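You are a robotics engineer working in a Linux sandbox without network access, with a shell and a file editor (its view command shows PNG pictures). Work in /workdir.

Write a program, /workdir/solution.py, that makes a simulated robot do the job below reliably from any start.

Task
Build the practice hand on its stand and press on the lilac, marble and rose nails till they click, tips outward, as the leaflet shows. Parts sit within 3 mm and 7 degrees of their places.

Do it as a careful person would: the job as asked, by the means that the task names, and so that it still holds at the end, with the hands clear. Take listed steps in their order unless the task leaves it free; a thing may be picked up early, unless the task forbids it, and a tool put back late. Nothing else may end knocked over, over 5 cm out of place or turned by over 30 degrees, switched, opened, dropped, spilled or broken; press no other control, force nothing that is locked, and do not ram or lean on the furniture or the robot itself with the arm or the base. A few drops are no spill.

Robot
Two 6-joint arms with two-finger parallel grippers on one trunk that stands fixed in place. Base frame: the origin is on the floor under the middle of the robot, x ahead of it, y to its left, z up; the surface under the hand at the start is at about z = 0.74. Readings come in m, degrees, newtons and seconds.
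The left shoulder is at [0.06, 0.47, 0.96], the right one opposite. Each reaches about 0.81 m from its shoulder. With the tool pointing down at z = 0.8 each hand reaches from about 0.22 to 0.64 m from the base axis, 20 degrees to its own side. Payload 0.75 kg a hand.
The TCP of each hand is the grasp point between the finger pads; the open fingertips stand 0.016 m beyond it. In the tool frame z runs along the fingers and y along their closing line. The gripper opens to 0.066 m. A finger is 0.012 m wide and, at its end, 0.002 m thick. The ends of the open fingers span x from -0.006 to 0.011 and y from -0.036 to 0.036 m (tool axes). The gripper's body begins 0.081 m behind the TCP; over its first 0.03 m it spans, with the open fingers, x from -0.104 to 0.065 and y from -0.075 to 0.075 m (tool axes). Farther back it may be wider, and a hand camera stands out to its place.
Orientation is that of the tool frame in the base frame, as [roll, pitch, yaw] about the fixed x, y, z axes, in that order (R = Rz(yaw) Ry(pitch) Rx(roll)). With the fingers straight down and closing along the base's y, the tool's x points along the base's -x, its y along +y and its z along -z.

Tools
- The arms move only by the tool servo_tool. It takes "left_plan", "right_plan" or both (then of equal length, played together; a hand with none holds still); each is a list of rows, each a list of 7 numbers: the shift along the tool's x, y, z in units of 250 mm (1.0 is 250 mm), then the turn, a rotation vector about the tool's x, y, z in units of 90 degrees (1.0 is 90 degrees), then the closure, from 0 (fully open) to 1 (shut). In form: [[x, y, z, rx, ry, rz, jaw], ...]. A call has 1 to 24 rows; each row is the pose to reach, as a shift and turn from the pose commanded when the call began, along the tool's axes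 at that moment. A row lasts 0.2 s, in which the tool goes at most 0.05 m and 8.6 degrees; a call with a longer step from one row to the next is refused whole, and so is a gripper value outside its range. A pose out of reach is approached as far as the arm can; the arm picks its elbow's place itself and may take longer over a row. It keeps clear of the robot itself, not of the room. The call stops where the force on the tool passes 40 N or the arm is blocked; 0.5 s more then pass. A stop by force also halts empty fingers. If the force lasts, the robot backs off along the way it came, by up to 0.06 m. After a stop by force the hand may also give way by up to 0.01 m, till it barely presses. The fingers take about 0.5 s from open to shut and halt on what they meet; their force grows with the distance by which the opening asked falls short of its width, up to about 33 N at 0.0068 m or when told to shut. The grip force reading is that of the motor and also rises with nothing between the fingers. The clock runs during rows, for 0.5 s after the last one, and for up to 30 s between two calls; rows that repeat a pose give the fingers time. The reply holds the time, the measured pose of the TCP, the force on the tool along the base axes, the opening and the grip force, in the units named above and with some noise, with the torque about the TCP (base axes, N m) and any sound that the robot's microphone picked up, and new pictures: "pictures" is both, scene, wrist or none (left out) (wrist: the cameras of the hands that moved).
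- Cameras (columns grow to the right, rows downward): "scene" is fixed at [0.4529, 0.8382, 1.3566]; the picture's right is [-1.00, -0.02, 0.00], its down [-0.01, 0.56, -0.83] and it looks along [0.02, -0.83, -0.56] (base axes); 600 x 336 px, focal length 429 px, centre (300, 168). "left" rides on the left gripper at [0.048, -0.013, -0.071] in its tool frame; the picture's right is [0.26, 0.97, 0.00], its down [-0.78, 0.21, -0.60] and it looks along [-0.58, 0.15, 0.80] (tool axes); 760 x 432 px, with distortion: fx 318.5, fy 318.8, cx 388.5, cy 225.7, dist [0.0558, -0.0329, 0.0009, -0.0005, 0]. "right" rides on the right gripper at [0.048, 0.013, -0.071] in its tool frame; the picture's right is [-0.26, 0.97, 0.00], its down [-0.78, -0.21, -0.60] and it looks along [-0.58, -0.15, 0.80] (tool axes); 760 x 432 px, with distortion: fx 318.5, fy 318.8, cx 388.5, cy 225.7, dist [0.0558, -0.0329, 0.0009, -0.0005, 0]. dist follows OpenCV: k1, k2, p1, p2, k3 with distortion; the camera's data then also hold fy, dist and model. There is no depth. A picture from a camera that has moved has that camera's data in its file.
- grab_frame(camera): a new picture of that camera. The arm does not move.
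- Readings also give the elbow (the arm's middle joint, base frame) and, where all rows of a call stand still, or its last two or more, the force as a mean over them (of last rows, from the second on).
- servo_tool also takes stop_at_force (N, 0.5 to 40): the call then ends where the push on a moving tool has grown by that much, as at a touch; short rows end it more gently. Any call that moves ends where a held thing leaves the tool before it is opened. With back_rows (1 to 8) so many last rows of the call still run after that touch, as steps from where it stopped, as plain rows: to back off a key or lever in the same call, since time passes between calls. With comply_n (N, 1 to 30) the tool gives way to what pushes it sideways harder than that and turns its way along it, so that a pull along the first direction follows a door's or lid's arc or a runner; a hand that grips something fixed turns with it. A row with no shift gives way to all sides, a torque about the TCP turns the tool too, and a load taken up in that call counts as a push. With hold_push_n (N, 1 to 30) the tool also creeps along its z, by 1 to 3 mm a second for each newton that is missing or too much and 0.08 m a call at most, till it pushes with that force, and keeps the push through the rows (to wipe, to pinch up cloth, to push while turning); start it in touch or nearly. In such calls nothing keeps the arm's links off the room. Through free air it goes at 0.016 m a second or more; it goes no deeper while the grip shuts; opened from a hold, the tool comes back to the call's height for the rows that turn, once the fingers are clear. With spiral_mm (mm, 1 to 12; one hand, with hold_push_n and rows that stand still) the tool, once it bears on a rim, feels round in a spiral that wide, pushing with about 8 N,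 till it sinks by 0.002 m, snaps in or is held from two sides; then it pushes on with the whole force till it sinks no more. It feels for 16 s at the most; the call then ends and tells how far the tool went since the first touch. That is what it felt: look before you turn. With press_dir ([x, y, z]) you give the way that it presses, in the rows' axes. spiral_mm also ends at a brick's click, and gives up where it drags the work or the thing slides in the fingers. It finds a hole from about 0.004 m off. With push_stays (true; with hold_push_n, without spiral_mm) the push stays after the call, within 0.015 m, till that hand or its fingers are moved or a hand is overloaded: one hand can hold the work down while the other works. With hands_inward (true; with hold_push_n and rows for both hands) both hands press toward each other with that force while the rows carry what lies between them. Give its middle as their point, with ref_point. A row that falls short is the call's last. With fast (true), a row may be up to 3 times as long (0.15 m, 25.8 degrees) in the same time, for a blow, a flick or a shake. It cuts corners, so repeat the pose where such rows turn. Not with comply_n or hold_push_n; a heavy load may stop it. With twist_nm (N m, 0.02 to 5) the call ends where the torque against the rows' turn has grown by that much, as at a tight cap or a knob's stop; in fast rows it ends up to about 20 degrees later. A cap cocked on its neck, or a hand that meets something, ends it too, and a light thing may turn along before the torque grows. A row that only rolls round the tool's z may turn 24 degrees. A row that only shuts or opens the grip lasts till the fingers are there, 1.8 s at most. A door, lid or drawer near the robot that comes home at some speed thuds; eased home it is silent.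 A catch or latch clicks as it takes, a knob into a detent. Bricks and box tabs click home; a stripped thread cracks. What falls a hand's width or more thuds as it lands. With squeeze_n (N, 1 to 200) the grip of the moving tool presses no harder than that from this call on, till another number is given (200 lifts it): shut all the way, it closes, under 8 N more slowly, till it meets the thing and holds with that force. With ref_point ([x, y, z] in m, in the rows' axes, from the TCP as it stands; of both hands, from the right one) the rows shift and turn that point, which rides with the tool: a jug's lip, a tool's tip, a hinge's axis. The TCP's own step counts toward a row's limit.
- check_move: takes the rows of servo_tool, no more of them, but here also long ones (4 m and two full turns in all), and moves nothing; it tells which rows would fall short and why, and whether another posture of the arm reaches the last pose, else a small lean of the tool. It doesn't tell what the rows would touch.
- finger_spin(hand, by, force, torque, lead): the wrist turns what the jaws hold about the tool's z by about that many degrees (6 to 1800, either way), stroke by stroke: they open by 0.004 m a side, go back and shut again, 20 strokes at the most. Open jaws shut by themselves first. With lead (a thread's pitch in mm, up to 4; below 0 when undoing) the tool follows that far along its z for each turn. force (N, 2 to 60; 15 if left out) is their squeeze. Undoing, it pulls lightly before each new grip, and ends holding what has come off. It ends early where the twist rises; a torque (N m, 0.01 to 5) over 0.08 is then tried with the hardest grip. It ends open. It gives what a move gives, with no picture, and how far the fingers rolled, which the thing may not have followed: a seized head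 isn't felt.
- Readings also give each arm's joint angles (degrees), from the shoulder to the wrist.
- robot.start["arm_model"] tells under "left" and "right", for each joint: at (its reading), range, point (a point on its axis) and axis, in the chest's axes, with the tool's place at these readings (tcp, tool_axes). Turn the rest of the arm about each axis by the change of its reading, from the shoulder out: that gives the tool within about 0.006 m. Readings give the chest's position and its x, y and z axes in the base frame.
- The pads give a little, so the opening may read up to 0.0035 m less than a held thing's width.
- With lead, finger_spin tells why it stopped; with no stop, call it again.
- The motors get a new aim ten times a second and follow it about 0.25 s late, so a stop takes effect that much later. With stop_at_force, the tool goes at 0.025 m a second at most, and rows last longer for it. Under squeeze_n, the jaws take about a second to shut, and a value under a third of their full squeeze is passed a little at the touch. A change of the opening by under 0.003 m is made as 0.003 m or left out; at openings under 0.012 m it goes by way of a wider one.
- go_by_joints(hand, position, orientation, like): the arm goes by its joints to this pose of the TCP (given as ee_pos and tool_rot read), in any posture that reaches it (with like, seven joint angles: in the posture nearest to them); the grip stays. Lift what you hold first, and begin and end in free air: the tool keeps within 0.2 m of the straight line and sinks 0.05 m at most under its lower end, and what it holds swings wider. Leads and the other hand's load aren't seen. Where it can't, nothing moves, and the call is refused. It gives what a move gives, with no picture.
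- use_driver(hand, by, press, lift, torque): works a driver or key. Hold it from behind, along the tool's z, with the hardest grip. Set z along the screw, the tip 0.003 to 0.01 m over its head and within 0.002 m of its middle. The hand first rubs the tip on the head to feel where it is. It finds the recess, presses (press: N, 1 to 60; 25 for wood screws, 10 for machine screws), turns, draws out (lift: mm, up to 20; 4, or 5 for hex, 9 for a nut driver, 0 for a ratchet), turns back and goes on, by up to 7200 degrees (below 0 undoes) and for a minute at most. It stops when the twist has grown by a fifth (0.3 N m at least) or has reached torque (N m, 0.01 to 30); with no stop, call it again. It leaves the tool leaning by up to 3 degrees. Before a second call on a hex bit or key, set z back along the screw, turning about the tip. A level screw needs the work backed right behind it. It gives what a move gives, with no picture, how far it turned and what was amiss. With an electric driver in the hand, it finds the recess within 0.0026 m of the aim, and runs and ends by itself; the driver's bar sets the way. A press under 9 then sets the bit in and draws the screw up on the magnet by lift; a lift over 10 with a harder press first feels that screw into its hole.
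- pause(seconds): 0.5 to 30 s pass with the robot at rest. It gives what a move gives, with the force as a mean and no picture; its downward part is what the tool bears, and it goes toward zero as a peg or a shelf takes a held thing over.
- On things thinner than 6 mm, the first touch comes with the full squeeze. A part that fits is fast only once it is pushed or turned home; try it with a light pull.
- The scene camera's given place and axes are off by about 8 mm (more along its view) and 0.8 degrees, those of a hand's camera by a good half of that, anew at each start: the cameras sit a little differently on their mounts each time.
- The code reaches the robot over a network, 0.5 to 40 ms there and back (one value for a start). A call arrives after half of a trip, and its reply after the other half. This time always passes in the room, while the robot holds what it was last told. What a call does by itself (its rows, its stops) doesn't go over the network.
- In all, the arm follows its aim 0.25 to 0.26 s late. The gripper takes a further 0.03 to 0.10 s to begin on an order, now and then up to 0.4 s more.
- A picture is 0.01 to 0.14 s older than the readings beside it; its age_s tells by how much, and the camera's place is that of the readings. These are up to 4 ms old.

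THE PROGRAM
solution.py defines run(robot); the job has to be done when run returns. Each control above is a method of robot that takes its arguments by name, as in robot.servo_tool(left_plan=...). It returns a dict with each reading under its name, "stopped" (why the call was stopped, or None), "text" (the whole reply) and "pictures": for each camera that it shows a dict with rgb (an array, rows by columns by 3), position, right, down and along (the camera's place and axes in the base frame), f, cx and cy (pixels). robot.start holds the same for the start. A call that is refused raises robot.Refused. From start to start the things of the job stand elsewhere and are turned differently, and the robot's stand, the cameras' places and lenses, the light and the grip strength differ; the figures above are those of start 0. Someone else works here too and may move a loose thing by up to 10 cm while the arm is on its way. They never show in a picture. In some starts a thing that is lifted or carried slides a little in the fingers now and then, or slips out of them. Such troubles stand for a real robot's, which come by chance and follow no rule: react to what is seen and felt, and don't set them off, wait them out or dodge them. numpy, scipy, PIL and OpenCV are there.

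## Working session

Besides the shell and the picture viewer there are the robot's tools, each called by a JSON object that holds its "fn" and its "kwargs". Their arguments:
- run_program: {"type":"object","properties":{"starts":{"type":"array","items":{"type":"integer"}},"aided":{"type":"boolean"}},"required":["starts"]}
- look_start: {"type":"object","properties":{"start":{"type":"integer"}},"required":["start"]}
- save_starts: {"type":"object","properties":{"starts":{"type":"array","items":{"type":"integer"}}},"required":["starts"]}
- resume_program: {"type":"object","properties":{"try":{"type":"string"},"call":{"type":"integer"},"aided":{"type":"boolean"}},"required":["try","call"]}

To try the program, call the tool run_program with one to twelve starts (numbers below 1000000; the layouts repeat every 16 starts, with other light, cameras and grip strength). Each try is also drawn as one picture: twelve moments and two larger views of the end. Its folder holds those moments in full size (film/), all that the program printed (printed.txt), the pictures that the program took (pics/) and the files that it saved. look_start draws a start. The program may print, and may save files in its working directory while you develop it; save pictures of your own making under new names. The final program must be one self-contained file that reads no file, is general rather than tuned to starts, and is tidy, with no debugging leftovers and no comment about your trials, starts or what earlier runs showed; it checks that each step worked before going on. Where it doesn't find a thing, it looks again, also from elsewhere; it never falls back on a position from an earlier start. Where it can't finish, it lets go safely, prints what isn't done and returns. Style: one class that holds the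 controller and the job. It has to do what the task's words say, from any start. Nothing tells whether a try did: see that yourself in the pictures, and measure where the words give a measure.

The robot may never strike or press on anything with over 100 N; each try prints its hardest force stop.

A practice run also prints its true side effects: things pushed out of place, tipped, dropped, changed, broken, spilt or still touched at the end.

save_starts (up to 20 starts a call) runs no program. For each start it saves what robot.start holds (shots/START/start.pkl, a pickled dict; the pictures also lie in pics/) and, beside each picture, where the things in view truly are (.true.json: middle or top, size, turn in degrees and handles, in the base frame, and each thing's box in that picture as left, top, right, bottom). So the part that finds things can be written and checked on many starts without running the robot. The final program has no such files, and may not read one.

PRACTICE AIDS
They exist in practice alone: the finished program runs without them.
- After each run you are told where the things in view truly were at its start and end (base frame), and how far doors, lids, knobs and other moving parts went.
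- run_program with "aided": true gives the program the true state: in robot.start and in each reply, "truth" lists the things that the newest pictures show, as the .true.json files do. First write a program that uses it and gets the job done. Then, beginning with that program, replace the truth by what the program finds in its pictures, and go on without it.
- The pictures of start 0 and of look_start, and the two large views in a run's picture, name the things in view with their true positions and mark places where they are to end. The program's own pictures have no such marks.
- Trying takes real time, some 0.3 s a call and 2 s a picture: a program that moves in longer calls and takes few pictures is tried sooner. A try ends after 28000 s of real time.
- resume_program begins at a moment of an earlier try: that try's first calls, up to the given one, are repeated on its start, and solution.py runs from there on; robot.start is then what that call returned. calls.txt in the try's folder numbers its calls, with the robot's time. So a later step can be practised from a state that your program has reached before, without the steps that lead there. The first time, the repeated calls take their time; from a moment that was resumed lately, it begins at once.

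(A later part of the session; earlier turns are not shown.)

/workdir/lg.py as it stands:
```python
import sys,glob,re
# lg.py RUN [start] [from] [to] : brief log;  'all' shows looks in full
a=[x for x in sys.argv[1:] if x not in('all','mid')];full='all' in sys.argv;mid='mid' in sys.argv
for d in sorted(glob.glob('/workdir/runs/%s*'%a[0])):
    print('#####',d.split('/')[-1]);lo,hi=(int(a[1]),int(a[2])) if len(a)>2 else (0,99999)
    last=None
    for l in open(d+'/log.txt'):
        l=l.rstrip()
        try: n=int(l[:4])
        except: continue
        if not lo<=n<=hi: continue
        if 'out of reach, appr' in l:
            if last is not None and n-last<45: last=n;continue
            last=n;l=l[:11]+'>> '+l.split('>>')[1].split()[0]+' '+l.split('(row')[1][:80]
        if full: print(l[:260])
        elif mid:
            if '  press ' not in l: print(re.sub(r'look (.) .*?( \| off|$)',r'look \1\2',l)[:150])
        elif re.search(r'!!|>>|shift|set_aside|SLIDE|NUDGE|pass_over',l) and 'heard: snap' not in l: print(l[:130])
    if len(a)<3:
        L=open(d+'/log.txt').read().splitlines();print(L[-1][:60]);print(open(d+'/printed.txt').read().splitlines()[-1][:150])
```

```bash
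cd /workdir && cat src/d_arm.py src/f_plan.py
```

```text
    # ------------------------------------------------------------ arm model

    def make_arm(self, name, side):
        start = self.robot.start
        model = start['arm_model'][name]
        chest = np.array(start['chest position'])
        axes = np.array(model['axis'])[JOINTS]
        tool = Rotation.from_matrix(np.array(model['tool_axes']).T).as_matrix()
        camera = Rotation.from_matrix(np.array([[0.2564 * side, 0.9666, 0], [-0.7757, 0.2058 * side, -0.5967],
                                                [-0.5765, 0.1529 * side, 0.8026]]).T).as_matrix()
        return Bag(name=name, side=side, at=np.array(model['at'])[JOINTS] * DEG,
                   limits=np.array(model['range'])[JOINTS] * DEG, points=np.array(model['point'])[JOINTS] + chest,
                   axes=axes / norm(axes, axis=1)[:, None], tool=pose(model['tcp'] + chest, tool),
                   mount=pose((0.0483, -0.0126 * side, -0.0708), camera), errors=np.zeros(len(ARM_SPREAD)),
                   q=None, aim=None, jaw=0.0, push=0, load=None, tint=None)

    def chain(self, arm, q):
        """The tool's pose as it is read at these joint angles, and its Jacobian in the base frame."""
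        T, axes, points = np.eye(4), [], []
        for axis, point, angle in zip(arm.axes, arm.points, q - arm.at):
            axes.append(T[:3, :3] @ axis)
            points.append(apply(T, point))
            R = rotation(axis * angle)
            T = T @ pose(point - R @ point, R)
        T = T @ arm.tool
        axes = np.array(axes)
        return T, np.vstack([np.cross(axes, T[:3, 3] - np.array(points)).T, axes.T])

    def leverage(self, T, J):
        """How far each joint lifts the weight of the hand."""
        return J[2] + np.cross(J[3:].T, -0.12 * T[:3, 2])[:, 2]

    def error_basis(self, T, J):
        """How joint offsets, a tool offset, sag and local play move the true tool, as twists in its own frame."""
        own = np.kron(np.eye(2), T[:3, :3].T) @ J
        return np.c_[own, np.eye(6), (own * self.leverage(T, J))[:, [1, 2, 4]], np.eye(6), np.zeros((6, 6))]

    def true_chain(self, arm, q):
        T, J = self.chain(arm, q)
        return T @ from_twist(self.error_basis(T, J) @ arm.errors), J

    def tool(self, arm):
        return self.true_chain(arm, arm.q)[0]

    def miss(self, T, goal):
        return np.r_[goal[:3, 3] - T[:3, 3], Rotation.from_matrix(goal[:3, :3] @ T[:3, :3].T).as_rotvec()]

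    def joints_for(self, arm, goal, seed=None):
        """Joint angles that bring the true tool to the goal, or None."""
        wrist = apply(goal, WRIST) - arm.points[1]
        if norm(wrist) > REACH + 0.012:
            return None
        q = seed
        if q is None:
            bearing = np.arctan2(wrist[1], wrist[0])
            bend = np.arccos(min(norm(wrist) / 0.606, 0.99))
            q = np.array([-arm.side * bearing, np.pi / 2 - bend, 2 * bend, 0, np.pi / 2 - bend, 0])
            q[5] = to_twist(inv(self.chain(arm, q)[0]) @ goal)[5] * np.sign(arm.axes[5] @ arm.tool[:3, 2])
        for _ in range(25):
            T, J = self.true_chain(arm, q)
            error = self.miss(T, goal)
            if norm(error) < 2e-5:
                break
            step = solve(J.T @ J + 1e-5 * np.eye(6), J.T @ error)
            q = q + step * min(1, 0.4 / np.abs(step).max())
        else:
            return None
        if seed is None:
            q[5] = (q[5] + np.pi) % (2 * np.pi) - np.pi
        inside = np.all((q > arm.limits[:, 0] + 4 * DEG) & (q < arm.limits[:, 1] - 4 * DEG))
        return q if inside and q[2] > 14 * DEG and q[4] > 10 * DEG else None

    def dead_band(self, arm, q):
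        """Middle and half width of the range of (command - angle) within which friction holds each joint."""
        lever = -self.leverage(*self.chain(arm, q))
        middle = np.array([0, -0.03 - 2.95 * lever[1], -1.1 * lever[2], 0, 0, 0])
        half = np.array([0.13, 0.45 + 1.42 * lever[1], 0.45, 0.2, 0.25, 0.15])
        return middle * DEG, half * DEG

    # ------------------------------------------------------------ arm motion

    def take_readings(self, reply):
        self.reply = reply
        self.clicks += any(line.startswith('heard') and ('snap' in line or 'click' in line) for line in reply['text'].splitlines())
        for arm in self.arms:
            read = pose(reply[arm.name + '_ee_pos'],
                        Rotation.from_euler('xyz', reply[arm.name + '_tool_rot'], degrees=True).as_matrix())
            q = np.array(reply[arm.name + '_joint angles'])[JOINTS] * DEG
            T, J = self.chain(arm, q)
            weight = spread(0.1, 0.04) ** -2
            q += solve(J.T * weight @ J + np.eye(6) / (0.05 * DEG) ** 2, J.T * weight @ self.miss(T, read))
            if arm.q is not None:
                self.forget_play(arm, np.exp(-norm(q - arm.q) / (40 * DEG)))
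            arm.q = q
            arm.width = reply[arm.name + '_gripper_width'] / MM
            if arm.aim is None:
                arm.aim = arm.q + self.dead_band(arm, arm.q)[0]

    def send(self, arm, aims, **options):
        """Commands joint angles, one row each."""
        back = inv(self.chain(arm, arm.aim)[0])
        scale = np.repeat([0.25, np.pi / 2], 3)
        rows = [[*map(float, to_twist(back @ self.chain(arm, q)[0]) / scale), float(arm.jaw)] for q in aims]
        try:
            reply = self.robot.servo_tool(**{arm.name + '_plan': rows}, **options)
        except self.robot.Refused as refusal:
            raise Setback(f'a move was refused: {refusal}') from refusal
        self.take_readings(reply)
        arm.aim = arm.q if reply['stopped'] or 'out of reach' in reply['text'] else aims[-1]
        if arm.load and arm.jaw == 1 and (arm.width < 2 or 'left the tool' in (reply['stopped'] or '')):
            thing, arm.load = arm.load, None
            self.lose(thing)
            raise Setback(f'the {thing.kind.name} slipped out')
        if reply['stopped']:
            raise Setback(f'the {arm.name} hand was stopped')
        return reply

    def drive(self, arm, path):
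        """Runs through joint angles, adding to each command what friction takes from it; notes if it then bears on something."""
        self.relax(arm)
        before, way = arm.q, np.zeros(6)
        offset = arm.aim - arm.q - self.dead_band(arm, arm.q)[0]
        moved = np.abs(np.array(path) - arm.q).max(0) > 0.01 * DEG
        aims = []
        for q in path:
            way = np.where(np.abs(q - before) > 0.01 * DEG, np.sign(q - before), way)
            middle, half = self.dead_band(arm, q)
            if not aims:
                aims.append(arm.q + self.dead_band(arm, arm.q)[0] + offset + 0.8 * way * half)
            aims.append(q + middle + offset + way * half)
            before = q
        aims += [aims[-1]] * 2 + [before + middle + offset]
        aims = self.short_steps(arm, aims)
        while len(aims) > 24:
            self.send(arm, aims[:20])
            aims = aims[20:]
        push = self.send(arm, aims)[arm.name + '_ft_force'][2]
        if push > TOUCH:
            arm.push = push
        else:
            arm.aim = np.where(moved, arm.q + self.dead_band(arm, arm.q)[0], arm.aim)

    def short_steps(self, arm, aims):
        """Splits rows that would go farther than a row may."""
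        rows, last = [], arm.aim
        for q in aims:
            step = self.miss(self.chain(arm, last)[0], self.chain(arm, q)[0])
            n = int(max(norm(step[:3]) / 0.046, norm(step[3:]) / (8 * DEG))) + 1
            rows += [last + (q - last) * k / n for k in range(1, n + 1)]
            last = q
        return rows

    def straight(self, arm, q0, q1, step):
        """Joint angles along a straight line of the tool, in steps of so many millimetres."""
        T0, T1 = self.true_chain(arm, q0)[0], self.true_chain(arm, q1)[0]
        n = int(max(norm(T1[:3, 3] - T0[:3, 3]) / (step * MM), np.abs(q1 - q0).max() / (7 * DEG))) + 1
        path = []
        for share in np.arange(1, n) / n:
            q = q0 + (q1 - q0) * share
            T = self.true_chain(arm, q)[0]
            T[:3, 3] = T0[:3, 3] + (T1[:3, 3] - T0[:3, 3]) * share
            exact = self.joints_for(arm, T, q)
            path.append(q if exact is None else exact)
        return path + [q1]

    def move(self, arm, goal, step=6):
        """Moves the true tool straight to a pose."""
        q = self.joints_for(arm, goal, arm.q)
        if q is None:
            raise Setback('out of reach')
        self.drive(arm, self.straight(arm, arm.q, q, step))

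    def settle(self, arm, goal, point=(0, 0, 0), within=(0.5, 0.5, 1.0), frame=np.eye(3), tries=12):
        """Brings a point that rides with the tool to its place, to so many millimetres along the frame's axes.

        It goes no lower than where it touches something, and tells how far that is above the place (mm).
        """
        weight = 1 / spread(within, 1.5)
        turn = np.kron(np.eye(2), frame.T)
        raised = 0
        for _ in range(tries):
            if arm.push:
                self.relax(arm)
                raised = max(raised, (apply(self.tool(arm), point) - apply(goal, point))[2] / MM + 0.3)
            T, J = self.true_chain(arm, arm.q)
            error = self.miss(T, goal)
            error[:3] = apply(above(goal, raised), point) - apply(T, point)
            error = weight * (turn @ error)
            if np.abs(error).max() < 1:
                break
            J[:3] += np.cross(J[3:].T, T[:3, :3] @ point).T
            J = weight[:, None] * (turn @ J)
            options = []
            for count in range(1, 7):
                for chosen in map(list, combinations(range(6), count)):
                    step = np.zeros(6)
                    step[chosen] = np.linalg.lstsq(J[:, chosen], error, rcond=None)[0]
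                    options.append((norm(error - J @ step) ** 2 + norm(J[:, chosen] * JITTER[chosen]) ** 2, step))
            left, step = min(options, key=lambda option: option[0])
            if left > 0.9 * error @ error and np.abs(error).max() < 1.6:
                break
            self.drive(arm, [arm.q + step])
        if norm(apply(above(goal, raised), point) - apply(self.tool(arm), point)) > 6 * MM:
            raise Setback(f'the {arm.name} hand does not get to its place')
        return raised

    def press(self, arm, goal, point, force):
        """Bears down by so many newtons more with a point that rides with the tool, keeping it over its place."""
        T, J = self.true_chain(arm, arm.q)
        level = self.joints_for(arm, above(goal, (apply(T, point) - apply(goal, point))[2] / MM), arm.q)
        step = np.zeros(6) if level is None else 0.5 * (level - arm.q)
        kick = 0.5 * self.dead_band(arm, arm.q)[1] * np.sign(step) * (np.abs(step) > 0.05 * DEG)
        step += J.T @ np.r_[0, 0, -1, np.cross(T[:3, :3] @ point, (0, 0, -1))] * force / STIFFNESS
        reply = self.send(arm, [arm.aim + step * k / 3 + kick for k in (1, 2, 3, 3, 3)] + [arm.aim + step])
        arm.push = max(reply[arm.name + '_ft_force'][2], 1)

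    def bear_down(self, arm, goal, force, till=lambda: False):
        """Lowers the fingertips over their place till they bear on something with this force, or till told."""
        point = lowest_corner(goal)
        for _ in range(6 + force // 3):
            if arm.push > force - 1.5 or till():
                break
            if (apply(goal, point) - apply(self.tool(arm), point))[2] > 8 * MM:
                raise Setback(f'the {arm.name} hand finds nothing to press on')
            self.press(arm, goal, point, np.clip(0.7 * (force - arm.push), 2, 3 if arm.push < 4 else 6))

    def relax(self, arm):
        """Takes a push off without moving."""
        if arm.push:
            arm.push, step = 0, arm.q + self.dead_band(arm, arm.q)[0] - arm.aim
            self.send(arm, self.short_steps(arm, [arm.aim + step * k / 4 for k in (1, 2, 3, 4)]))

    def set_jaws(self, arm, width):
        """Opens the jaws to so many millimetres; 0 grips."""
        jaw = float(np.clip(1 - width / 66, 0, 1))
        if jaw != arm.jaw:
            arm.jaw = jaw
            self.send(arm, [arm.aim])
            if width == 0:
                self.send(arm, [arm.aim] * 2)
    # ------------------------------------------------------------ planning

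    def other(self, arm):
        return self.left if arm is self.right else self.right

    def room(self, points, obstacles):
        """Least distance (mm) of points from the obstacles."""
        least = 0.1
        for body, T in obstacles:
            near = points[norm(points - apply(T, body.centre), axis=1) < body.radius + 0.02]
            if len(near):
                least = min(least, distance_to(body, apply(inv(T), near)))
        return least / MM

    def obstacles(self, but=None):
        """Body and pose of all known things, but for one and what is on it."""
        ignored = [but, *self.family(but)] if but else []
        return [(board, np.eye(4)) for board in self.boards] + \
            [(thing.kind.body, self.where(thing)) for thing in self.known() if not any(thing is one for one in ignored)]

    def stretch(self, arm, wrists):
        """How awkward places of the wrist are to reach."""
        reach = norm(wrists - arm.points[1], axis=-1)
        return np.where((reach > REACH) | (reach < 0.2), np.inf, (np.maximum(reach - 0.54, 0) / 0.02) ** 2)

    def strain(self, arm, tool, width, obstacles, own=(), depth=0):
        """How awkward a tool pose is, with jaws so wide and a command so deep; infinite if out of reach or blocked."""
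        stretch = self.stretch(arm, apply(tool, WRIST))
        if np.isinf(stretch):
            return np.inf
        housing, jaws = apply(tool, HOUSING), apply(tool, jaw_points(width))
        housing_room = min(self.room(housing, [*obstacles, *own]), (housing[:, 2].min() - TABLE) / MM - 4)
        jaw_room = self.room(jaws, [(body, T) for body, T in obstacles if BOARD not in body.tones or body.centre[2] > jaws[:, 2].min()])
        q = self.joints_for(arm, tool) if housing_room > 2 and jaw_room > -1.5 else None
        platform_room = -1 if q is None else (apply(above(self.chain(arm, q)[0], -depth), HOUSING)[:, ::2] - PLATFORM).max(1).min() / MM
        if platform_room < 0:
            return np.inf
        into_leaflet = housing[:, 0] - max(0.55 if self.leaflet is None else self.leaflet[0], tool[0, 3] + 0.02) - 0.4 * (housing[:, 2] - TABLE)
        margins = np.minimum(q - arm.limits[:, 0], arm.limits[:, 1] - q) / DEG
        lacks = np.r_[(20 - housing_room) / 6, 2 - jaw_room, (16 - platform_room) / 6, into_leaflet.max() / 0.01,
                      (20 - margins) / 10, (30 - q[4] / DEG) / 10]
        return stretch + np.sum(np.maximum(lacks, 0) ** 2)

    def strains(self, thing, grips, T):
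        """The strain for each arm and grip on a thing at a pose."""
        obstacles, body, width = self.obstacles(thing), thing.kind.body, min(thing.kind.width + 6, 66)
        return np.array([[self.strain(arm, T @ grip.T, width, obstacles, [(body, T)]) for grip in grips] for arm in self.arms])

    def cheapest(self, costs, grips):
        k, g = np.unravel_index(costs.argmin(), costs.shape)
        return Bag(cost=costs[k, g], arm=self.arms[k], grip=grips[g], hold=grips[g].T, put=None, then=None)

    def seat_of(self, step):
        """Where a part belongs, also before what it goes on is there."""
        return (self.where(step.on.thing) if step.on.done else self.seat_of(step.on)) @ step.seat

    def fitting_costs(self, step, thing):
        """For each arm and grip, how awkward it is to fit the part with it."""
        seat, grips = self.seat_of(step), thing.kind.grips
        costs = np.array([np.inf if grip.askew else grip.cost + grip.crowding for grip in grips]) + self.strains(thing, grips, seat)
        wrists = np.array([apply(seat @ shift(*step.fit.way[0]) @ grip.T, WRIST) for grip in grips])
        return np.where([np.isinf(self.stretch(arm, wrists)) for arm in self.arms], np.inf, costs)

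    def taking_costs(self, thing, grips, side=np.eye(4)):
        """For each arm and grip, how awkward it is to take a thing with it; grips that have failed cost more."""
        failures = [[self.shunned[arm.name, id(grip)] for grip in grips] for arm in self.arms]
        return self.strains(thing, grips, self.where(thing) @ side) + 3 * np.array(failures)

    def plan(self, step, thing):
        """The arm and grip to take a part with; put is where the tool sets it down if that grip cannot fit it."""
        T, grips, give = self.where(thing), thing.kind.grips, self.fitting_costs(step, thing)
        if thing.kind.group == 'finger' and T[2, 2] < 0.6:
            return self.plan_turnover(thing, give)
        take = self.taking_costs(thing, grips)
        best = self.cheapest(take + give, grips)
        if self.engaged(step, thing):
            best.hold = shift(z=2 * (thing.kind.group == 'nail')) @ best.hold
        elif best.cost > RELAY_COST + 3:
            best = min(best, self.plan_relay(thing, grips, take + [grip.cost for grip in grips], give), key=COST)
        return best

    def plan_turnover(self, thing, give):
        """For a finger that has rolled over: one hand takes it by its root and offers it to the other in the air."""
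        T, grips = self.where(thing), thing.kind.grips
        roll = 90 * round(np.arctan2(-T[2, 0], T[2, 2]) / (90 * DEG))
        side = spin('y', -roll)
        take = self.taking_costs(thing, ROOT_GRIPS, side) + [grip.cost for grip in ROOT_GRIPS]
        give = np.minimum(give, 2 * RELAY_COST) + [np.inf if grip.askew or apply(grip.T, TIP[:3, 3])[1] > -0.03 else grip.cost for grip in grips]
        best = Bag(cost=np.inf)
        for (k, arm), x, y, yaw in product(enumerate(self.arms), (0.32, 0.39), (-0.05, 0.05), (60, 90, 120, 240, 270, 300)):
            air, taker = pose((x, y, 0.89)) @ spin('z', yaw) @ spin('y', roll / 2), self.other(arm)
            for first in np.argsort(take[k])[:4]:
                hold = side @ ROOT_GRIPS[first].T
                if take[k, first] >= best.cost or (air @ hold)[1, 2] * arm.side > 0:
                    continue
                offer = take[k, first] + self.strain(arm, air @ hold, 20, [])
                for second in np.argsort(give[1 - k])[:6]:
                    cost = offer + give[1 - k, second]
                    if cost < best.cost:
                        cost += sum(self.strain(taker, air @ shift(z=mm) @ grips[second].T, width, [(OTHER_HAND, air @ hold)])
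                                    for mm, width in ((0, 26), (38, 66)))
                    if cost < best.cost:
                        best = Bag(cost=cost, arm=arm, grip=ROOT_GRIPS[first], hold=hold, put=None, air=air,
                                   then=Bag(arm=taker, grip=grips[second], hold=grips[second].T))
        return best

    def free_places(self, thing):
        """Poses at which a part would lie on a flat, empty spot."""
        grid, body = 0.004, thing.kind.body
        xs, ys = np.arange(self.table_edge + 0.012, self.leaflet[0], grid), np.arange(-0.3, 0.4, grid)
        floor = np.stack(np.broadcast_arrays(xs[:, None], ys, TABLE), -1)
        eye = np.array([0.4, 0, 20.0])
        others = [(own, inv(pose(eye)) @ T) for own, T in self.obstacles(thing)]
        heights = np.maximum((1 - first_met(others, floor.reshape(-1, 3) - eye)[0]) * (eye[2] - TABLE), 0).reshape(floor.shape[:2])
        for post in self.posts:
            heights[norm(floor - post, axis=2) < 0.025] = 1
        heights = np.pad(heights, 1, constant_values=1)
        low, high = body.points.min(0) - 0.012, body.points.max(0) + 0.012
        footprint = box(np.linspace(low[0], high[0], 12), np.linspace(low[1], high[1], 16), (0,))
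        places = []
        for x, y, yaw in product(xs[::4], ys[::6], range(0, 360, 30)):
            T = pose((x, y, TABLE)) @ spin('z', yaw) @ pose(-body.centre * (1, 1, 0))
            cells = np.clip(np.round((apply(T, footprint)[:, :2] - (xs[0], ys[0])) / grid).astype(int) + 1, 0, np.array(heights.shape) - 1)
            under = heights[cells[:, 0], cells[:, 1]]
            if under.max() < 0.012 and np.ptp(under) < 0.0015:
                places.append(above(T, (under.max() - body.points[:, 2].min()) / MM))
        return np.array(places).reshape(-1, 4, 4)

    def plan_relay(self, thing, grips, take, give):
        """Finds a place to set a part down, from which it can be taken with a grip that fits it."""
        places, obstacles, width = self.free_places(thing), self.obstacles(thing), min(thing.kind.width + 10, 66)
        legs = []
        for costs, tools in (take, [grip.T for grip in grips]), (give, [grip.T for grip in thing.kind.grips]):
            wrists = np.einsum('pij,gj->pgi', places[:, :3, :3], [apply(T, WRIST) for T in tools]) + places[:, None, :3, 3]
            rough = np.stack([self.stretch(arm, wrists) for arm in self.arms], 1) + costs
            legs.append((rough.reshape(len(places), costs.size), costs, tools))
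        best = Bag(cost=np.inf)
        detour = 3 * norm(places[:, :3, 3] - self.where(thing)[:3, 3], axis=1)
        bounds = RELAY_COST + detour + sum(rough.min(1) for rough, _, _ in legs)
        for p in np.argsort(bounds)[:300]:
            if bounds[p] >= best.cost - 1:
                break
            choices = []
            for rough, costs, tools in legs:
                options = [np.unravel_index(i, costs.shape) for i in np.argsort(rough[p])[:4]]
                choices.append(min((costs[k, g] + self.strain(self.arms[k], places[p] @ tools[g], width, obstacles), k, g) for k, g in options))
            cost, k, g = choices[0]
            cost += choices[1][0] + detour[p] + RELAY_COST
            if cost < best.cost:
                best = Bag(cost=cost, arm=self.arms[k], grip=grips[g], hold=grips[g].T, put=places[p] @ grips[g].T, then=None)
        return best

    def plan_hold(self, arm, finger, busy):
        """A pose in which shut jaws hold the palm down near a finger, clear of the other hand at its poses."""
        palm = self.steps['palm'].thing
        T, obstacles = self.where(palm), self.obstacles(palm) + self.family_shapes(palm) + [(OTHER_HAND, tool) for tool in busy]
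        costs = [hold.cost + norm((hold.T @ TIP - finger.T)[:2, 3]) / 0.015 for hold in PALM_HOLDS]
        bounds = costs + self.stretch(arm, np.array([apply(T @ hold.T, WRIST) for hold in PALM_HOLDS]))
        best = Bag(cost=np.inf)
        for k in np.argsort(bounds):
            if bounds[k] >= best.cost - 1:
                break
            cost = 0
            for mm in (0, 30):
                if cost < best.cost:
                    tool = above(T @ PALM_HOLDS[k].T, mm)
                    cost = max(cost, costs[k] + self.strain(arm, tool, 0, obstacles, [(PALM.body, T)], PRESS_DEPTH))
            if cost < best.cost:
                best = Bag(cost=cost, T=PALM_HOLDS[k].T)
        return best

    def plan_press(self, nail):
        """The arm and the turn of its tool to press a nail with, and where the other hand holds the palm."""
        T, options = self.where(nail), []
        for arm, press in product(self.arms, NAIL_PRESSES):
            tool = self.pressing_pose(nail, T @ press.T)
            change = norm(to_twist(inv(self.tool(arm)) @ tool) / spread(200, 30))
            cost = press.cost + press.crowding + min(change, 2) + 3 * self.shunned[arm.name, id(press)]
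            options.append(Bag(cost=cost + self.strain(arm, tool, 0, self.obstacles(nail.parent), depth=PRESS_DEPTH), arm=arm, press=press, tool=tool))
        best = Bag(cost=np.inf)
        for option in sorted(options, key=COST)[:20]:
            if option.cost + 6 < best.cost:
                option.hold = self.plan_hold(self.other(option.arm), nail.parent, [above(option.tool, mm) for mm in (0, 20)])
                option.cost += option.hold.cost
                best = min(best, option, key=COST)
        return best

    def pressing_pose(self, nail, turn):
        """The pose, turned like this, in which shut jaws touch a nail's top."""
        return pose(apply(self.where(nail), NAIL_TOP) - turn[:3, :3] @ lowest_corner(turn), turn[:3, :3])

    def family_shapes(self, thing):
        return [(member.kind.body, self.where(member)) for member in self.family(thing)]

    def best_stand_shift(self):
        """How far to pull the stand so that both arms reach the work on it."""
        T, obstacles = self.where(self.stand), self.obstacles(self.stand)
        jobs = [(self.seat_of(step), [grip for grip in step.kind.grips if not grip.askew], self.arms) for step in self.work()]
        jobs += [(self.seat_of(self.steps['palm']), PALM_HOLDS, [arm]) for arm in self.arms]
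        jobs = [(np.array([apply(seat @ grip.T, WRIST) for grip in grips]), [grip.cost for grip in grips], arms) for seat, grips, arms in jobs]
        plate = apply(T, box(np.linspace(-90, 90, 19), np.linspace(-100, 100, 21), (3,)) * MM)

        def cost(move):
            effort = sum(min(30, *((self.stretch(arm, wrists + move) + costs).min() for arm in arms)) for wrists, costs, arms in jobs)
            overlap = max(0, -min(self.room(plate + move * share, obstacles) for share in (0.3, 0.6, 1)))
            strip = ((plate + move)[:, 0].min() - self.table_edge) / MM
            return effort + 3 * overlap + max(0, -strip) + np.clip(80 - strip, 0, 40) / 2 + (3 + norm(move) / 0.012) * move.any()

        return min((np.array([x, y, 0]) * MM for x in range(0, -181, -15) for y in (0, 10, -10, 20, -20, 35, -35)), key=cost)

    def vantage(self, arm, target, distance, yaw):
        """A pose from which the camera looks down at the target, at about this heading, or None."""
        best = np.inf, None
        for turn, pitch in product((0, 25, -25, 50, -50), (-20, -5, 10, 25)):
            T = self.aim_camera(arm, spin('z', yaw + turn) @ spin('y', -pitch) @ DOWN, target, distance)
            cost = (turn / 40) ** 2 + ((pitch + 15) / 25) ** 2
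            if cost < best[0]:
                best = min(best, (cost + self.strain(arm, T, 66, []), T), key=lambda option: option[0])
        return best[1]

    def aim_camera(self, arm, turn, target, distance):
        """The pose with this turn from which the camera shows the target clear of the jaws."""
        sight = np.array([-0.42, 0.1 * arm.side, 0.9])
        return pose(target - turn[:3, :3] @ (sight / norm(sight) * distance + arm.mount[:3, 3]), turn[:3, :3])
```

```bash
cd /workdir && cat dv.py an52.py zoom.py; python3 lg.py 053_start65; python3 lg.py 053_start67;  python3 lg.py 053_start69
```

```text
"""Dev helpers on top of job.py"""
import os;os.environ.setdefault('OPENBLAS_NUM_THREADS','1')
import sys,pickle,time,glob,json,re
sys.path.insert(0,'/workdir')
from job import *
import job
np.set_printoptions(precision=1,suppress=True,linewidth=170)
MD=np.array([1000]*3+[57.3]*3)
NAMES={'stand':'hand stand','cradle bar':'purple cradle bar','palm':'practice palm','long finger':'long practice finger','medium finger':'medium practice finger','short finger':'short practice finger','thumb':'practice thumb'}
def truth_of(s):
    T={}
    for f in glob.glob(f'/workdir/shots/{s%16}/pics/*.true.json'):
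        for t in json.load(open(f))['things']: T[t['name']+str(t['centre'])]=t
    return list(T.values())
def compare(b,truth):
    o=[]
    for t in b.things:
        if t.T is None: o.append(t.kind.name+' LOST');continue
        T=b.where(t);c=apply(T,t.kind.body.centre);c_=[x for x in truth if x['name']==NAMES.get(t.kind.name,t.kind.name)]
        if not c_: continue
        x=min(c_,key=lambda x:norm(c-x['centre']));d=(c-x['centre'])*1e3;per=180 if t.kind.group=='board' else 360
        o.append('%s %.0f,%.0f,%.0f|%.0f|t%.0f/%d'%(t.kind.name[:6],*d,(heading(T)-x['yaw']+per/2)%per-per/2,np.degrees(np.arccos(T[2,2])),x['tilt']))
    return '  '.join(o)
def overlay(b,view,sc=1,crop=None,gap=2.5,tag=''):
    cam=b.trace_camera(view.arm)[0];scene=b.scene(cam,b.known())
    im=np.clip(view.rgb,0,255).astype(np.uint8);x0,y0,x1,y1=crop or (0,0,760,432)
    im=cv2.warpAffine(im,np.array([[1/sc,0,x0+.5/sc-.5],[0,1/sc,y0+.5/sc-.5]]),(int((x1-x0)*sc),int((y1-y0)*sc)),flags=cv2.INTER_CUBIC|cv2.WARP_INVERSE_MAP)
    jaws=b.jaws_in(cam,JAWS,[view.arm])
    for k,(body,T) in enumerate(scene[4:]+jaws):
        n=len(scene)-4;r=outline(view,body,T,scene if k<n else jaws,gap/min(sc,1.5)*1.3)
        col=(0,255,255) if k>=n else (0,255,0) if getattr(b.known()[k],'seen',None) is not False else (255,0,0)
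        for q in np.round((r.pixels-[x0,y0]+.5)*sc-.5).astype(int):
            if 0<=q[0]<im.shape[1] and 0<=q[1]<im.shape[0]: im[q[1]:q[1]+1+(sc>2),q[0]:q[0]+1+(sc>2)]=col
    im=np.ascontiguousarray(im[::-1,::-1]);cv2.putText(im,tag,(3,12),0,.45,(255,255,0),1,cv2.LINE_AA);return im
def grid(ims,n,fn='/workdir/v/a.png'):
    ims=list(ims)
    while len(ims)%n: ims.append(np.zeros_like(ims[0]))
    cv2.imwrite(fn,np.vstack([np.hstack(ims[i:i+n]) for i in range(0,len(ims),n)])[...,::-1])
def hits(b): return ' '.join('%s:%.2f/%.1f'%(t.kind.name[:4],t.hit,t.shown) for t in b.known() if getattr(t,'seen',None) is not None)
class Tap:
    """Counts calls, keeps pictures."""
    def __init__(s,robot,n=0): s.r=robot;s.start=robot.start;s.Refused=robot.Refused;s.n=n;s.say=print
    def __getattr__(s,name):
        f=getattr(s.r,name)
        def g(**k):
            s.n+=1;r=f(**k);extra=[l for l in r['text'].split('\n') if not re.match(r'(t:|(left|right)_[a-z_ ]+:|(left|right) joints allow|chest|truth|picture|stops so far: \d+, the hardest at \d+ N$|taken)',l)]
            if extra: getattr(s,'say')('   >>',' | '.join(extra)[:200])
            return r
        return g
import io,traceback
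SHARED=list({id(k):k for k in KINDS}.values())+list(FITS.values())
class Pk(pickle.Pickler):
    def persistent_id(s,o): return next((i for i,k in enumerate(SHARED) if k is o),None) if isinstance(o,Bag) else None
class Un(pickle.Unpickler):
    def persistent_load(s,i): return SHARED[i] if i<len(SHARED) else None
def dump(b):
    f=io.BytesIO();Pk(f).dump({k:v for k,v in b.__dict__.items() if k not in('robot','reply') and not callable(v)});return f.getvalue()
def undump(s,robot=None):
    b=HandBuilder.__new__(HandBuilder);b.__dict__.update(Un(io.BytesIO(s)).load());b.robot=robot;b.__dict__.setdefault('shunned',Counter())
    for name,kind,on,seat in STEPS: b.steps[name].seat=seat
    return b
def save(b,name,quiet=False):
    pickle.dump((b.robot.n,dump(b)),open(name+'.ck','wb'))
    if not quiet: print('checkpoint',name,b.robot.n)
def load(robot,path):
    n,s=pickle.load(open(glob.glob('/workdir/runs/'+path.replace('/','*/')+'.ck')[0],'rb'));b=undump(s,Tap(robot,n));b.reply=robot.start;return watch(b)
def watch(b):
    """Saves the state before each picture, for replay, and logs the main moves."""
    snap=b.snap
    def snap2(arm):
        v=snap(arm);v.n=b.robot.n;p=dict(b.reply['pictures'][arm.name]);p['rgb']=cv2.imencode('.png',p['rgb'])[1];pickle.dump((dump(b),arm.name,p,b.reply.get('truth')),open('s%04d.pkl'%v.n,'wb'));return v
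    b.snap=snap2;log=open('log.txt','w');t0=time.time()
    def say(*a): print('%4d %4.0fs'%(b.robot.n,time.time()-t0),*a,file=log,flush=True)
    b.say=b.robot.say=say
    send=b.send;calls=open('forces.pkl','wb')
    def send2(arm,aims,**k):
        a0,q0=arm.aim,arm.q
        try: return send(arm,aims,**k)
        finally:
            r=b.reply;pickle.dump(dict(n=b.robot.n,arm=arm.name,a0=a0,q0=q0,aims=aims,q=arm.q,f=r[arm.name+'_ft_force'],t=r[arm.name+'_torque'],w=arm.width,tool=b.tool(arm),stopped=r['stopped'],who=[f.name for f in traceback.extract_stack() if f.filename.endswith('job.py')]),calls);calls.flush()
    b.send=send2
    def wrap(name,before=None,after=None):
        f=getattr(b,name)
        def g(*a,**k):
            if before: before(*a,**k)
            try: r=f(*a,**k)
            except Setback as e:
                if not hasattr(e,'told'): e.told=1;say('  !! in',name,e)
                raise
            if after: after(r,*a,**k)
            return r
        setattr(b,name,g)
    def mis():
        st=getattr(b,'now',None);t=st and next((a.load for a in b.arms if a.load),st.thing)
        return ' | off %s'%b.misfit(b.steps[st.name],t) if t and t.T is not None and b.stand.T is not None and st.on and t.kind is st.kind and norm(b.misfit(st,t)[:3])<60 else ''
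    def start(st):
        if not st.failures: save(b,st.name.replace(' ','_'),True)
        b.now=st;say('== '+st.name,'failures',st.failures)
    wrap('install',start,lambda r,st:say('== DONE',st.name,b.misfit(st,st.thing)))
    wrap('look',after=lambda r,arm:say('  look',arm.name[0],hits(b),mis()))
    wrap('grasp',lambda t,p:say('grasp',t.kind.name,p.arm.name,'cost %.0f'%getattr(p,'cost',0),'lean %.0f'%np.degrees(np.arccos(-(b.where(t)@p.hold)[2,2])),'at',b.where(t)[:3,3]*1e3,'relay' if getattr(p,'put',None) is not None else ''),lambda r,t,p:say('  width',p.arm.width,tw(p.hold@t.T)))
    wrap('put_down',lambda a,T:say('put_down',(T@TIP)[:3,3]*1e3))
    wrap('align',after=lambda r,*a:say('  aligned',mis()))
    wrap('press',after=lambda r,arm,g,p,f:say('  press',arm.name[0],(apply(b.tool(arm),p)-apply(g,p))*1e3,np.array(b.reply[arm.name+'_ft_force'])))
    for n in('recover','review','hold_palm','let_go','set_aside','present','press_on','pass_over'): wrap(n,lambda *a,n=n,**k:say(n))
    wrap('slide_in',lambda st,a:st.failures or save(b,st.name.replace(' ','_')+'_held',True));wrap('lay_on',lambda st,a:st.failures or save(b,st.name.replace(' ','_')+'_held',True))
    wrap('check',lambda:say('== check'),lambda r:[say('   ',st.name,st.done and b.misfit(st,st.thing)) for st in b.work()]);wrap('fetch');wrap('best_stand_shift',after=lambda r:say('shift',r*1e3))
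    wrap('survey',after=lambda r:(save(b,'survey',True),say('edge %.3f'%b.table_edge,compare(b,truth_of(int(os.getcwd().split('start')[1]))))))
    return b
import os
def replay(path):
    s,h,p,tr=pickle.load(open(path,'rb'));b=undump(s);arm=getattr(b,h)
    if p['rgb'].ndim<3: p['rgb']=cv2.imdecode(p['rgb'],1)
    v=develop(p,arm.tint);v.arm=arm;v.truth=tr;return b,v
def tw(T): return to_twist(T)*MD
def sd(b,A): return np.sqrt(np.diag(A@b.doubt@A.T))*MD
def get(b,kind,k=0): return [t for t in b.things if t.kind is kind][k]
def forces(run):
    f=open(glob.glob('/workdir/runs/'+run+'*')[0]+'/forces.pkl','rb');o=[]
    while True:
        try: o.append(Bag(**pickle.load(f)))
        except Exception: return o
def from_picture(robot,run,n):
    """State at a picture of an earlier run."""
    s,h,p,tr=pickle.load(open(glob.glob('/workdir/runs/%s*'%run)[0]+'/s%04d.pkl'%n,'rb'));b=undump(s,Tap(robot,n));b.reply=robot.start;return watch(b)
def told(b,*names):
    tr=b.reply.get('truth') or []
    return ' '.join('%s %s y%.0f t%.0f;'%(t['name'][:6],np.array(t['centre'])*1e3,t['yaw'],t['tilt']) for t in tr if any(n in t['name'] for n in names))
from dv import *
# every laying of a nail: estimate against truth at the last look, estimate at release, truth afterwards
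def rel(tr,b,st,nail):
    F=b.where(st.on.thing);fc=apply(F,st.on.kind.body.centre)
    f=min([t for t in tr if 'finger' in t['name'] and 'board' not in t['name'] or 'thumb' in t['name']],key=lambda t:norm(fc-t['centre']))
    c=[t for t in tr if t['name']==nail.kind.name]
    if not c: return None
    n=min(c,key=lambda t:norm(b.seat_of(st)[:3,3]-t['centre']))
    R=spin('z',f['yaw'])[:3,:3];d=R.T@(np.array(n['centre'])-f['centre'])+st.on.kind.body.centre-nail.kind.body.centre-st.seat[:3,3]
    return np.r_[d*1e3,(n['yaw']-f['yaw']+180)%360-180,n['tilt']]
for d in sorted(glob.glob('runs/'+sys.argv[1]+'*')):
    L=open(d+'/log.txt').read().splitlines();step=None
    for i,l in enumerate(L):
        m=re.search(r'== (\w+ \w+) failures',l)
        if m: step=m.group(1)
        if 'aligned' in l and step and 'nail' in step:
            prev=next(x for x in L[i::-1] if ' look ' in x);nxt=next((x for x in L[i:] if ' look ' in x),None)
            b,v=replay(d+'/s%04d.pkl'%int(prev[:4]));st=b.steps[step];nail=v.arm.load
            if nail is None: continue
            t0=rel(v.truth,b,st,nail);lean=np.degrees(np.arccos(-b.tool(v.arm)[2,2]));zt=inv(b.where(nail))[:3,:3]@b.tool(v.arm)[:3,2]
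            b2,v2=replay(d+'/s%04d.pkl'%int(nxt[:4]));t1=rel(v2.truth,b2,b2.steps[step],nail)
            e0=np.array(prev.split('off [')[1][:-1].split(),float);e1=np.array(l.split('off [')[1][:-1].split(),float)
            f=lambda a:' '.join('%4.1f'%x for x in a) if a is not None else '-'
            print(d[-2:],l[:4],step[:6].ljust(6),v.arm.name[0],'z',f(zt[:2]),'|err',f(None if t0 is None else e0[[0,1,2,5]]-t0[:4]),'|rel',f(e1),'|after',f(t1))
from dv import *
# zoom.py name scale half cols RUN:n ... : crops about a step's thing (after observing)
name=sys.argv[1].replace('_',' ');sc=float(sys.argv[2]);h=int(sys.argv[3]);ims=[]
for a in sys.argv[5:]:
    if a=='raw': continue
    run,ns=a.split(':')
    for n in ns.split(','):
        b,v=replay(glob.glob('/workdir/runs/%s*/s%04d.pkl'%(run,int(n)))[0]);st=b.steps[name]
        cam=b.trace_camera(v.arm)[0];c=project(v,apply(inv(cam),b.seat_of(st)[:3,3]))
        if v.arm.load: b.follow_load(v)
        b.observe(v);print(run,n,hits(b))
        if 'raw' in sys.argv:
            for t in b.things: t.T=None
        x,y=np.clip(c,[h,h],[760-h,432-h]).astype(int);ims.append(overlay(b,v,sc,(x-h,y-h,x+h,y+h),tag=run[-2:]+':'+n))
grid(ims,int(sys.argv[4]))
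##### 053_start65
  29  120s shift [0. 0. 0.]
 300  776s   !! in grasp the short finger is not where it was
 695 1586s   !! in install the thumb nail does not sit in its place
 723 1630s   !! in grasp the jaws did not close on the rose nail as they should
 746 1664s   !! in grasp the jaws did not close on the rose nail as they should
 771 1702s    >> stopped in row 1 (right hand): the force on the tool passed its limit at 40 N (the readings are from after the st
 771 1702s   !! in grasp the right hand was stopped
 780 1721s   !! in grasp the rose nail is not where it was
 858 1909s     thumb nail [ 0.4 -0.3  0.4 -0.4 -0.5 -0. ]
The hand is built and all five nails have clicked.
##### 053_start67
  29  155s shift [0. 0. 0.]
 452 1261s    >> heard: thud
 456 1269s   !! in install the ring nail does not sit in its place
 512 1405s   !! in grasp the marble nail is not where it was
 588 1597s   !! in grasp the marble nail is not where it was
 661 1791s   !! in grasp the marble nail is not where it was
 735 1975s   !! in grasp the marble nail is not where it was
 819 2161s   !! in grasp the marble nail is not where it was
 895 2321s   !! in grasp the marble nail is not where it was
 967 2470s   !! in grasp the marble nail is not where it was
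1044 2634s   !! in grasp the marble nail is not where it was
1120 2794s   !! in grasp the marble nail is not where it was
1193 2945s   !! in grasp the marble nail is not where it was
1210 2969s   !! in grasp the jaws did not close on the marble nail as they should
1210 2969s   !! in grasp the jaws did not close on the marbl
Not done: ring nail, index nail, little nail, thumb nail
##### 053_start69
  29  163s shift [0. 0. 0.]
 196  681s   !! in grasp the medium finger is not where it was
 401 1214s >> right  15: the arm would meet the robot's body; short by 0.008 m and 0.0 degrees)
 417 1226s   !! in grasp the right hand does not get to its place
 605 1627s   !! in install the little nail does not sit in its place
 697 1863s   look r  
Not done: little nail, thumb nail
```

```bash
cd /workdir && cp job.py solution_fallback.py; time python3 an52.py 053 2>&1 | cut -c1-150 > v/an52_053.txt; wc -l v/an52_053.txt; head -60 v/an52_053.txt
```

```text
101 v/an52_053.txt
64  366 middle r z  0.0  0.4 |err  0.4  0.0  0.5 -0.1 |rel -0.0  0.2  4.4  0.2 -0.3 -0.3 |after  0.2 -0.1  3.9 -1.0  0.0
64  421 ring n r z -0.0  0.5 |err -0.0 -0.1  0.4 -0.8 |rel  0.4 -0.5  3.2 -0.7  0.2  0.6 |after  0.4 -0.3  2.9  1.0  0.0
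64  479 index  r z  0.0  0.4 |err -0.4  0.5  0.4 -0.5 |rel -0.2 -0.5  3.8 -0.4  0.7  0.1 |after  1.6 -0.8  2.9  0.0  0.0
64  563 little l z -0.0  0.4 |err -0.4  0.9  0.0  1.0 |rel  0.4  0.0  3.8  1.4  0.9  0.3 |after  0.8 -1.2  2.9 -1.0  3.0
64  624 thumb  r z -0.0  0.4 |err  0.2 -0.0 -0.4 -0.2 |rel  0.3 -0.1  3.5  0.1 -0.1 -0.3 |after  1.0 -1.0  3.9 -1.0  1.0
65  398 middle r z -0.0  0.4 |err -0.6 -0.7  0.8 -0.4 |rel  0.1 -0.2  3.3  0.3 -0.5 -0.1 |after -0.0 -0.4  2.9  1.0  1.0
65  478 ring n l z -0.0  0.4 |err -0.3  0.3  0.1 -1.8 |rel  0.3 -0.3  5.2  1.3  1.0  0.3 |after  0.5 -0.7  4.9  2.0  4.0
65  540 index  r z  0.0  0.4 |err  0.2 -0.0  0.2  1.2 |rel -0.0  0.8  4.5  0.1 -0.1  0.3 |after  1.6  0.3  3.9  0.0  1.0
65  543 index  r z  0.0  0.4 |err -1.0  0.1  0.6  0.7 |rel  0.3  0.2  4.7 -0.1  0.2  0.1 |after  0.6  0.6  3.9  0.0  1.0
65  631 little l z -0.0  0.4 |err -0.8  0.1  0.4 -0.3 |rel  0.1  0.3  4.6  0.2 -0.1  0.4 |after -1.0 -0.9  3.9 -1.0  1.0
65  688 thumb  r z -0.0  0.4 |err -0.7  0.9 -0.1 -0.5 |rel  0.2  0.5  4.2  0.8 -0.6 -0.1 |after  0.7 -0.3  3.9  0.0  2.0
65  810 thumb  r z  0.0  0.5 |err -0.1  0.0  0.4 -0.3 |rel -0.3 -0.1  4.1  0.1 -0.1 -0.3 |after  0.1  0.5  3.9  0.0  2.0
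65  811 thumb  r z -0.0  0.5 |err -0.1 -0.4  0.2 -0.4 |rel  0.0  0.1  4.1  0.3 -0.2 -0.4 |after  0.1  0.5  3.9  0.0  2.0
65  812 thumb  r z -0.0  0.5 |err  0.1 -0.2  0.2 -0.5 |rel  0.2  0.3  4.1  0.3 -0.2 -0.5 |after  0.1  0.5  3.9  0.0  2.0
66  405 middle r z -0.0  0.6 |err -0.2 -0.3  0.9 -0.3 |rel  0.1 -0.8  3.3  0.7 -0.2 -0.3 |after  0.2 -0.5  2.9  0.0  2.0
66  484 ring n l z -0.0  0.4 |err  0.3  0.5 -0.2  0.4 |rel -0.3  0.1  2.6  1.1  0.8  0.8 |after  0.5 -0.7  1.9  1.0  3.0
66  485 ring n l z -0.0  0.4 |err -0.2  0.5  0.7  0.0 |rel  0.3 -0.2  2.6  1.1  0.9  1.0 |after -0.5 -0.9  1.9  1.0  3.0
66  543 index  r z -0.0  0.5 |err -0.4 -0.6  0.2 -0.2 |rel -0.4 -0.5  5.1 -0.6  0.7  0.2 |after  0.3 -0.4  4.9  1.0  1.0
66  548 index  r z -0.0  0.5 |err -0.9 -0.2  0.3 -0.9 |rel -0.1  0.1  2.8 -0.3  0.4 -0.2 |after  0.0 -1.3  1.9  1.0  0.0
66  627 little l z -0.0  0.4 |err -0.9 -0.5  0.3  1.2 |rel  0.3  0.4  4.6  0.3  0.1 -0.4 |after  1.0  0.8  3.9 -2.0  3.0
66  657 little l z  0.0  0.4 |err  0.8  1.7  0.2  0.8 |rel -0.8  0.2  4.2  3.3 -0.8 -0.6 |after  2.2  0.8  3.9  2.0  2.0
66  660 little l z  0.0  0.3 |err -1.3 -0.1  0.3 -1.4 |rel  0.1 -0.6  3.7  1.7 -0.6 -0.1 |after  0.7 -0.9  3.9  1.0  1.0
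66  730 thumb  r z -0.0  0.4 |err -0.6  0.6  0.6 -0.2 |rel -0.4  0.4  3.5  0.4 -0.3 -0.1 |after  1.7  0.6  2.9  3.0  1.0
66  734 thumb  r z -0.0  0.4 |err -2.5 -0.2  0.5 -3.2 |rel  0.2  0.4  3.3  0.6 -0.5 -0.4 |after  2.6  0.5  2.9  2.0  2.0
66  743 thumb  r z -0.0  0.4 |err -0.2  0.2  0.6 -0.4 |rel  0.2  0.5  4.6  0.5  0.6  0.3 |after -0.2  0.6  3.9  1.0  1.0
67  357 middle r z -0.0  0.5 |err  0.5  0.2  0.6 -1.0 |rel  0.2 -1.0  5.4 -1.0  0.5 -0.3 |after -0.9 -0.9  4.9  0.0  1.0
67  358 middle r z -0.0  0.5 |err  1.0  0.1  0.6 -0.5 |rel  0.1 -0.8  5.5 -1.0  0.2 -0.5 |after -0.9 -0.9  5.9  1.0  1.0
67  361 middle r z -0.0  0.5 |err  0.9  0.6 -0.2 -1.7 |rel -0.1  0.1  5.2 -0.8 -0.4 -0.1 |after -0.7  0.1  4.9  1.0  1.0
67  449 ring n l z -0.0  0.4 |err  0.3 -0.1  0.5 -1.0 |rel -0.2 -0.2  5.1  0.2  0.5  0.3 |after  0.6 -0.4  4.9  1.0  2.0
68  399 middle r z -0.0  0.5 |err -0.5 -0.4  1.0 -2.0 |rel  0.1  0.4  4.8  0.4 -0.3 -0.3 |after  0.2  1.1  3.9  1.0  3.0
68  408 middle r z -0.0  0.5 |err  0.6 -0.5  1.0 -1.0 |rel -0.1 -0.7  4.4 -0.3  0.2  0.1 |after -3.7 -0.5  3.9  0.0  3.0
68  411 middle r z -0.0  0.5 |err  0.2 -0.0  0.2 -2.3 |rel  0.3 -0.4  4.4 -0.5 -1.6 -1.0 |after -0.6 -0.1  3.9  1.0  4.0
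68  497 ring n l z -0.0  0.4 |err  0.4  2.8 -1.4 -1.2 |rel  0.0 -1.0  4.8  0.7  0.3  0.3 |after  0.4 -4.3  6.9  1.0  6.0
68  499 ring n l z -0.0  0.4 |err  0.1  3.2 -1.8 -0.7 |rel  0.2 -0.5  5.2  0.5  0.0  0.1 |after -0.7 -3.4  6.9  1.0  6.0
68  557 index  r z  0.0  0.4 |err  0.1 -1.0  1.1  1.1 |rel  0.2  0.3  4.6  0.2  0.4 -0.3 |after  0.2  0.9  3.9 -1.0  2.0
68  641 little l z -0.0  0.4 |err -0.8  2.3 -1.0  0.9 |rel  0.0 -0.8  3.5 -0.3 -0.0 -0.3 |after  0.4 -2.7  4.9 -1.0  4.0
68  739 thumb  r z  0.0  0.4 |err  0.3  0.3  1.0 -0.1 |rel  0.4 -0.3  4.0  0.6 -0.1  0.0 |after -0.6  0.7  3.9 -2.0  2.0
68  744 thumb  r z  0.0  0.4 |err -0.2 -0.5  0.2  0.8 |rel -0.2  0.6  5.0  1.1 -0.6 -0.2 |after  0.7  0.4  4.9 -1.0  2.0
68  746 thumb  r z  0.0  0.4 |err -1.0  0.4  0.0  0.6 |rel  0.1 -0.2  4.7  1.0 -0.9 -0.2 |after  0.4 -1.0  3.9 -1.0  2.0
69  362 middle r z  0.0  0.4 |err -0.3 -0.3  0.6  0.9 |rel -0.1 -0.4  4.1 -0.4 -0.4 -0.2 |after  0.1  0.1  2.9  0.0  0.0
69  443 ring n r z -0.0  0.5 |err  0.3 -0.2  0.1 -0.1 |rel  0.5  0.1  4.4 -1.2  0.4  0.2 |after  1.0  0.7  3.9  1.0  1.0
69  445 ring n r z -0.0  0.5 |err -0.3 -0.3  0.4 -0.8 |rel  0.6 -0.6  4.2 -1.3  0.6 -0.2 |after  1.7  0.7  3.9  1.0  2.0
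69  450 ring n r z -0.0  0.5 |err  0.5 -0.8  0.2  0.0 |rel  0.3  0.5  4.3 -0.9  1.7  0.7 |after -1.3  0.7  3.9  1.0  1.0
69  454 ring n r z -0.0  0.5 |err  0.4  0.3  0.3 -1.2 |rel -0.5 -0.3  3.9 -1.5  0.7  0.9 |after -2.7  1.8  3.9  0.0  1.0
69  457 ring n r z -0.0  0.5 |err  0.2  0.2  0.2 -0.3 |rel -0.2  0.4  4.0 -1.8 -0.3  0.1 |after -0.7 -0.3  3.9  1.0  2.0
69  515 index  r z  0.0  0.4 |err -0.5  0.9  0.2  1.0 |rel -0.0  0.1  4.9 -0.2  0.6  0.3 |after  0.1 -0.9  4.9  0.0  1.0
69  598 little l z -0.0  0.4 |err -0.6  0.9  0.4  0.9 |rel  0.0 -0.0  3.9 -0.2  0.4  0.0 |after -0.4 -0.5  3.9 -1.0  2.0
70  364 middle r z -0.0  0.4 |err -0.3 -0.1  1.2 -0.2 |rel  0.3  0.3  4.5 -0.4 -0.0 -0.0 |after  2.6  1.1  3.9  1.0  1.0
70  368 middle r z -0.0  0.4 |err -1.1 -0.7  0.6 -0.4 |rel  0.4 -0.5  4.6  0.8  0.1 -0.2 |after  1.5  0.3  3.9  1.0  2.0
70  371 middle r z -0.0  0.4 |err -0.1 -0.8  0.8 -0.4 |rel  0.5 -1.0  4.2  1.0  0.4  0.5 |after -1.2  1.5  2.9 -1.0  3.0
70  373 middle r z -0.0  0.4 |err -0.3 -1.7  1.4  0.2 |rel -0.2  0.5  3.8  0.6  0.2 -0.2 |after -0.2  1.4  2.9  0.0  2.0
70  434 ring n r z -0.0  0.5 |err -0.4 -0.4  0.7 -0.8 |rel  0.1  0.4  4.1  0.7 -0.2 -0.7 |after  0.1  1.5  3.9  0.0  1.0
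70  498 index  r z -0.0  0.4 |err -0.2  0.3  0.7 -0.2 |rel  0.1 -1.0  4.7  0.7  0.2 -0.3 |after  0.2 -1.4  3.9  0.0  2.0
70  499 index  r z -0.0  0.4 |err -0.0  0.1  1.0 -0.4 |rel  0.2 -1.3  4.9  0.8  0.0 -0.4 |after  0.2 -1.4  3.9  0.0  2.0
70  505 index  r z -0.0  0.4 |err -0.0  0.0  1.0 -0.5 |rel -0.1 -0.2  4.5 -0.1  0.8  1.1 |after -0.1 -0.5  3.9  1.0  1.0
70  513 index  r z -0.0  0.4 |err  0.1 -0.8  0.8  0.2 |rel -0.4 -0.4  4.2  0.9 -0.1  0.6 |after -0.1 -0.5  1.9  1.0  3.0
70  600 little l z -0.0  0.4 |err -0.6  1.7 -0.8 -2.3 |rel  0.2 -0.6  5.2  0.5 -0.2 -0.3 |after  0.7 -3.0  5.9  2.0  7.0
70  667 thumb  r z -0.0  0.4 |err  0.5  0.1  0.6  0.9 |rel -0.3 -0.9  4.0  0.4  0.2  0.2 |after -0.3 -1.1  3.9  1.0  1.0
73  342 middle r z -0.0  0.4 |err -0.7 -0.5  0.8 -0.1 |rel  0.3 -0.3  3.6  0.5 -0.1 -0.0 |after -0.4 -0.1  2.9 -1.0  1.0
73  401 ring n r z -0.0  0.5 |err -0.1 -0.8  1.0  0.0 |rel -0.2 -0.8  3.0 -0.6  0.2  0.3 |after -0.1 -0.3  1.9  0.0  1.0
real	0m17.386s
user	0m16.855s
sys	0m0.261s
```

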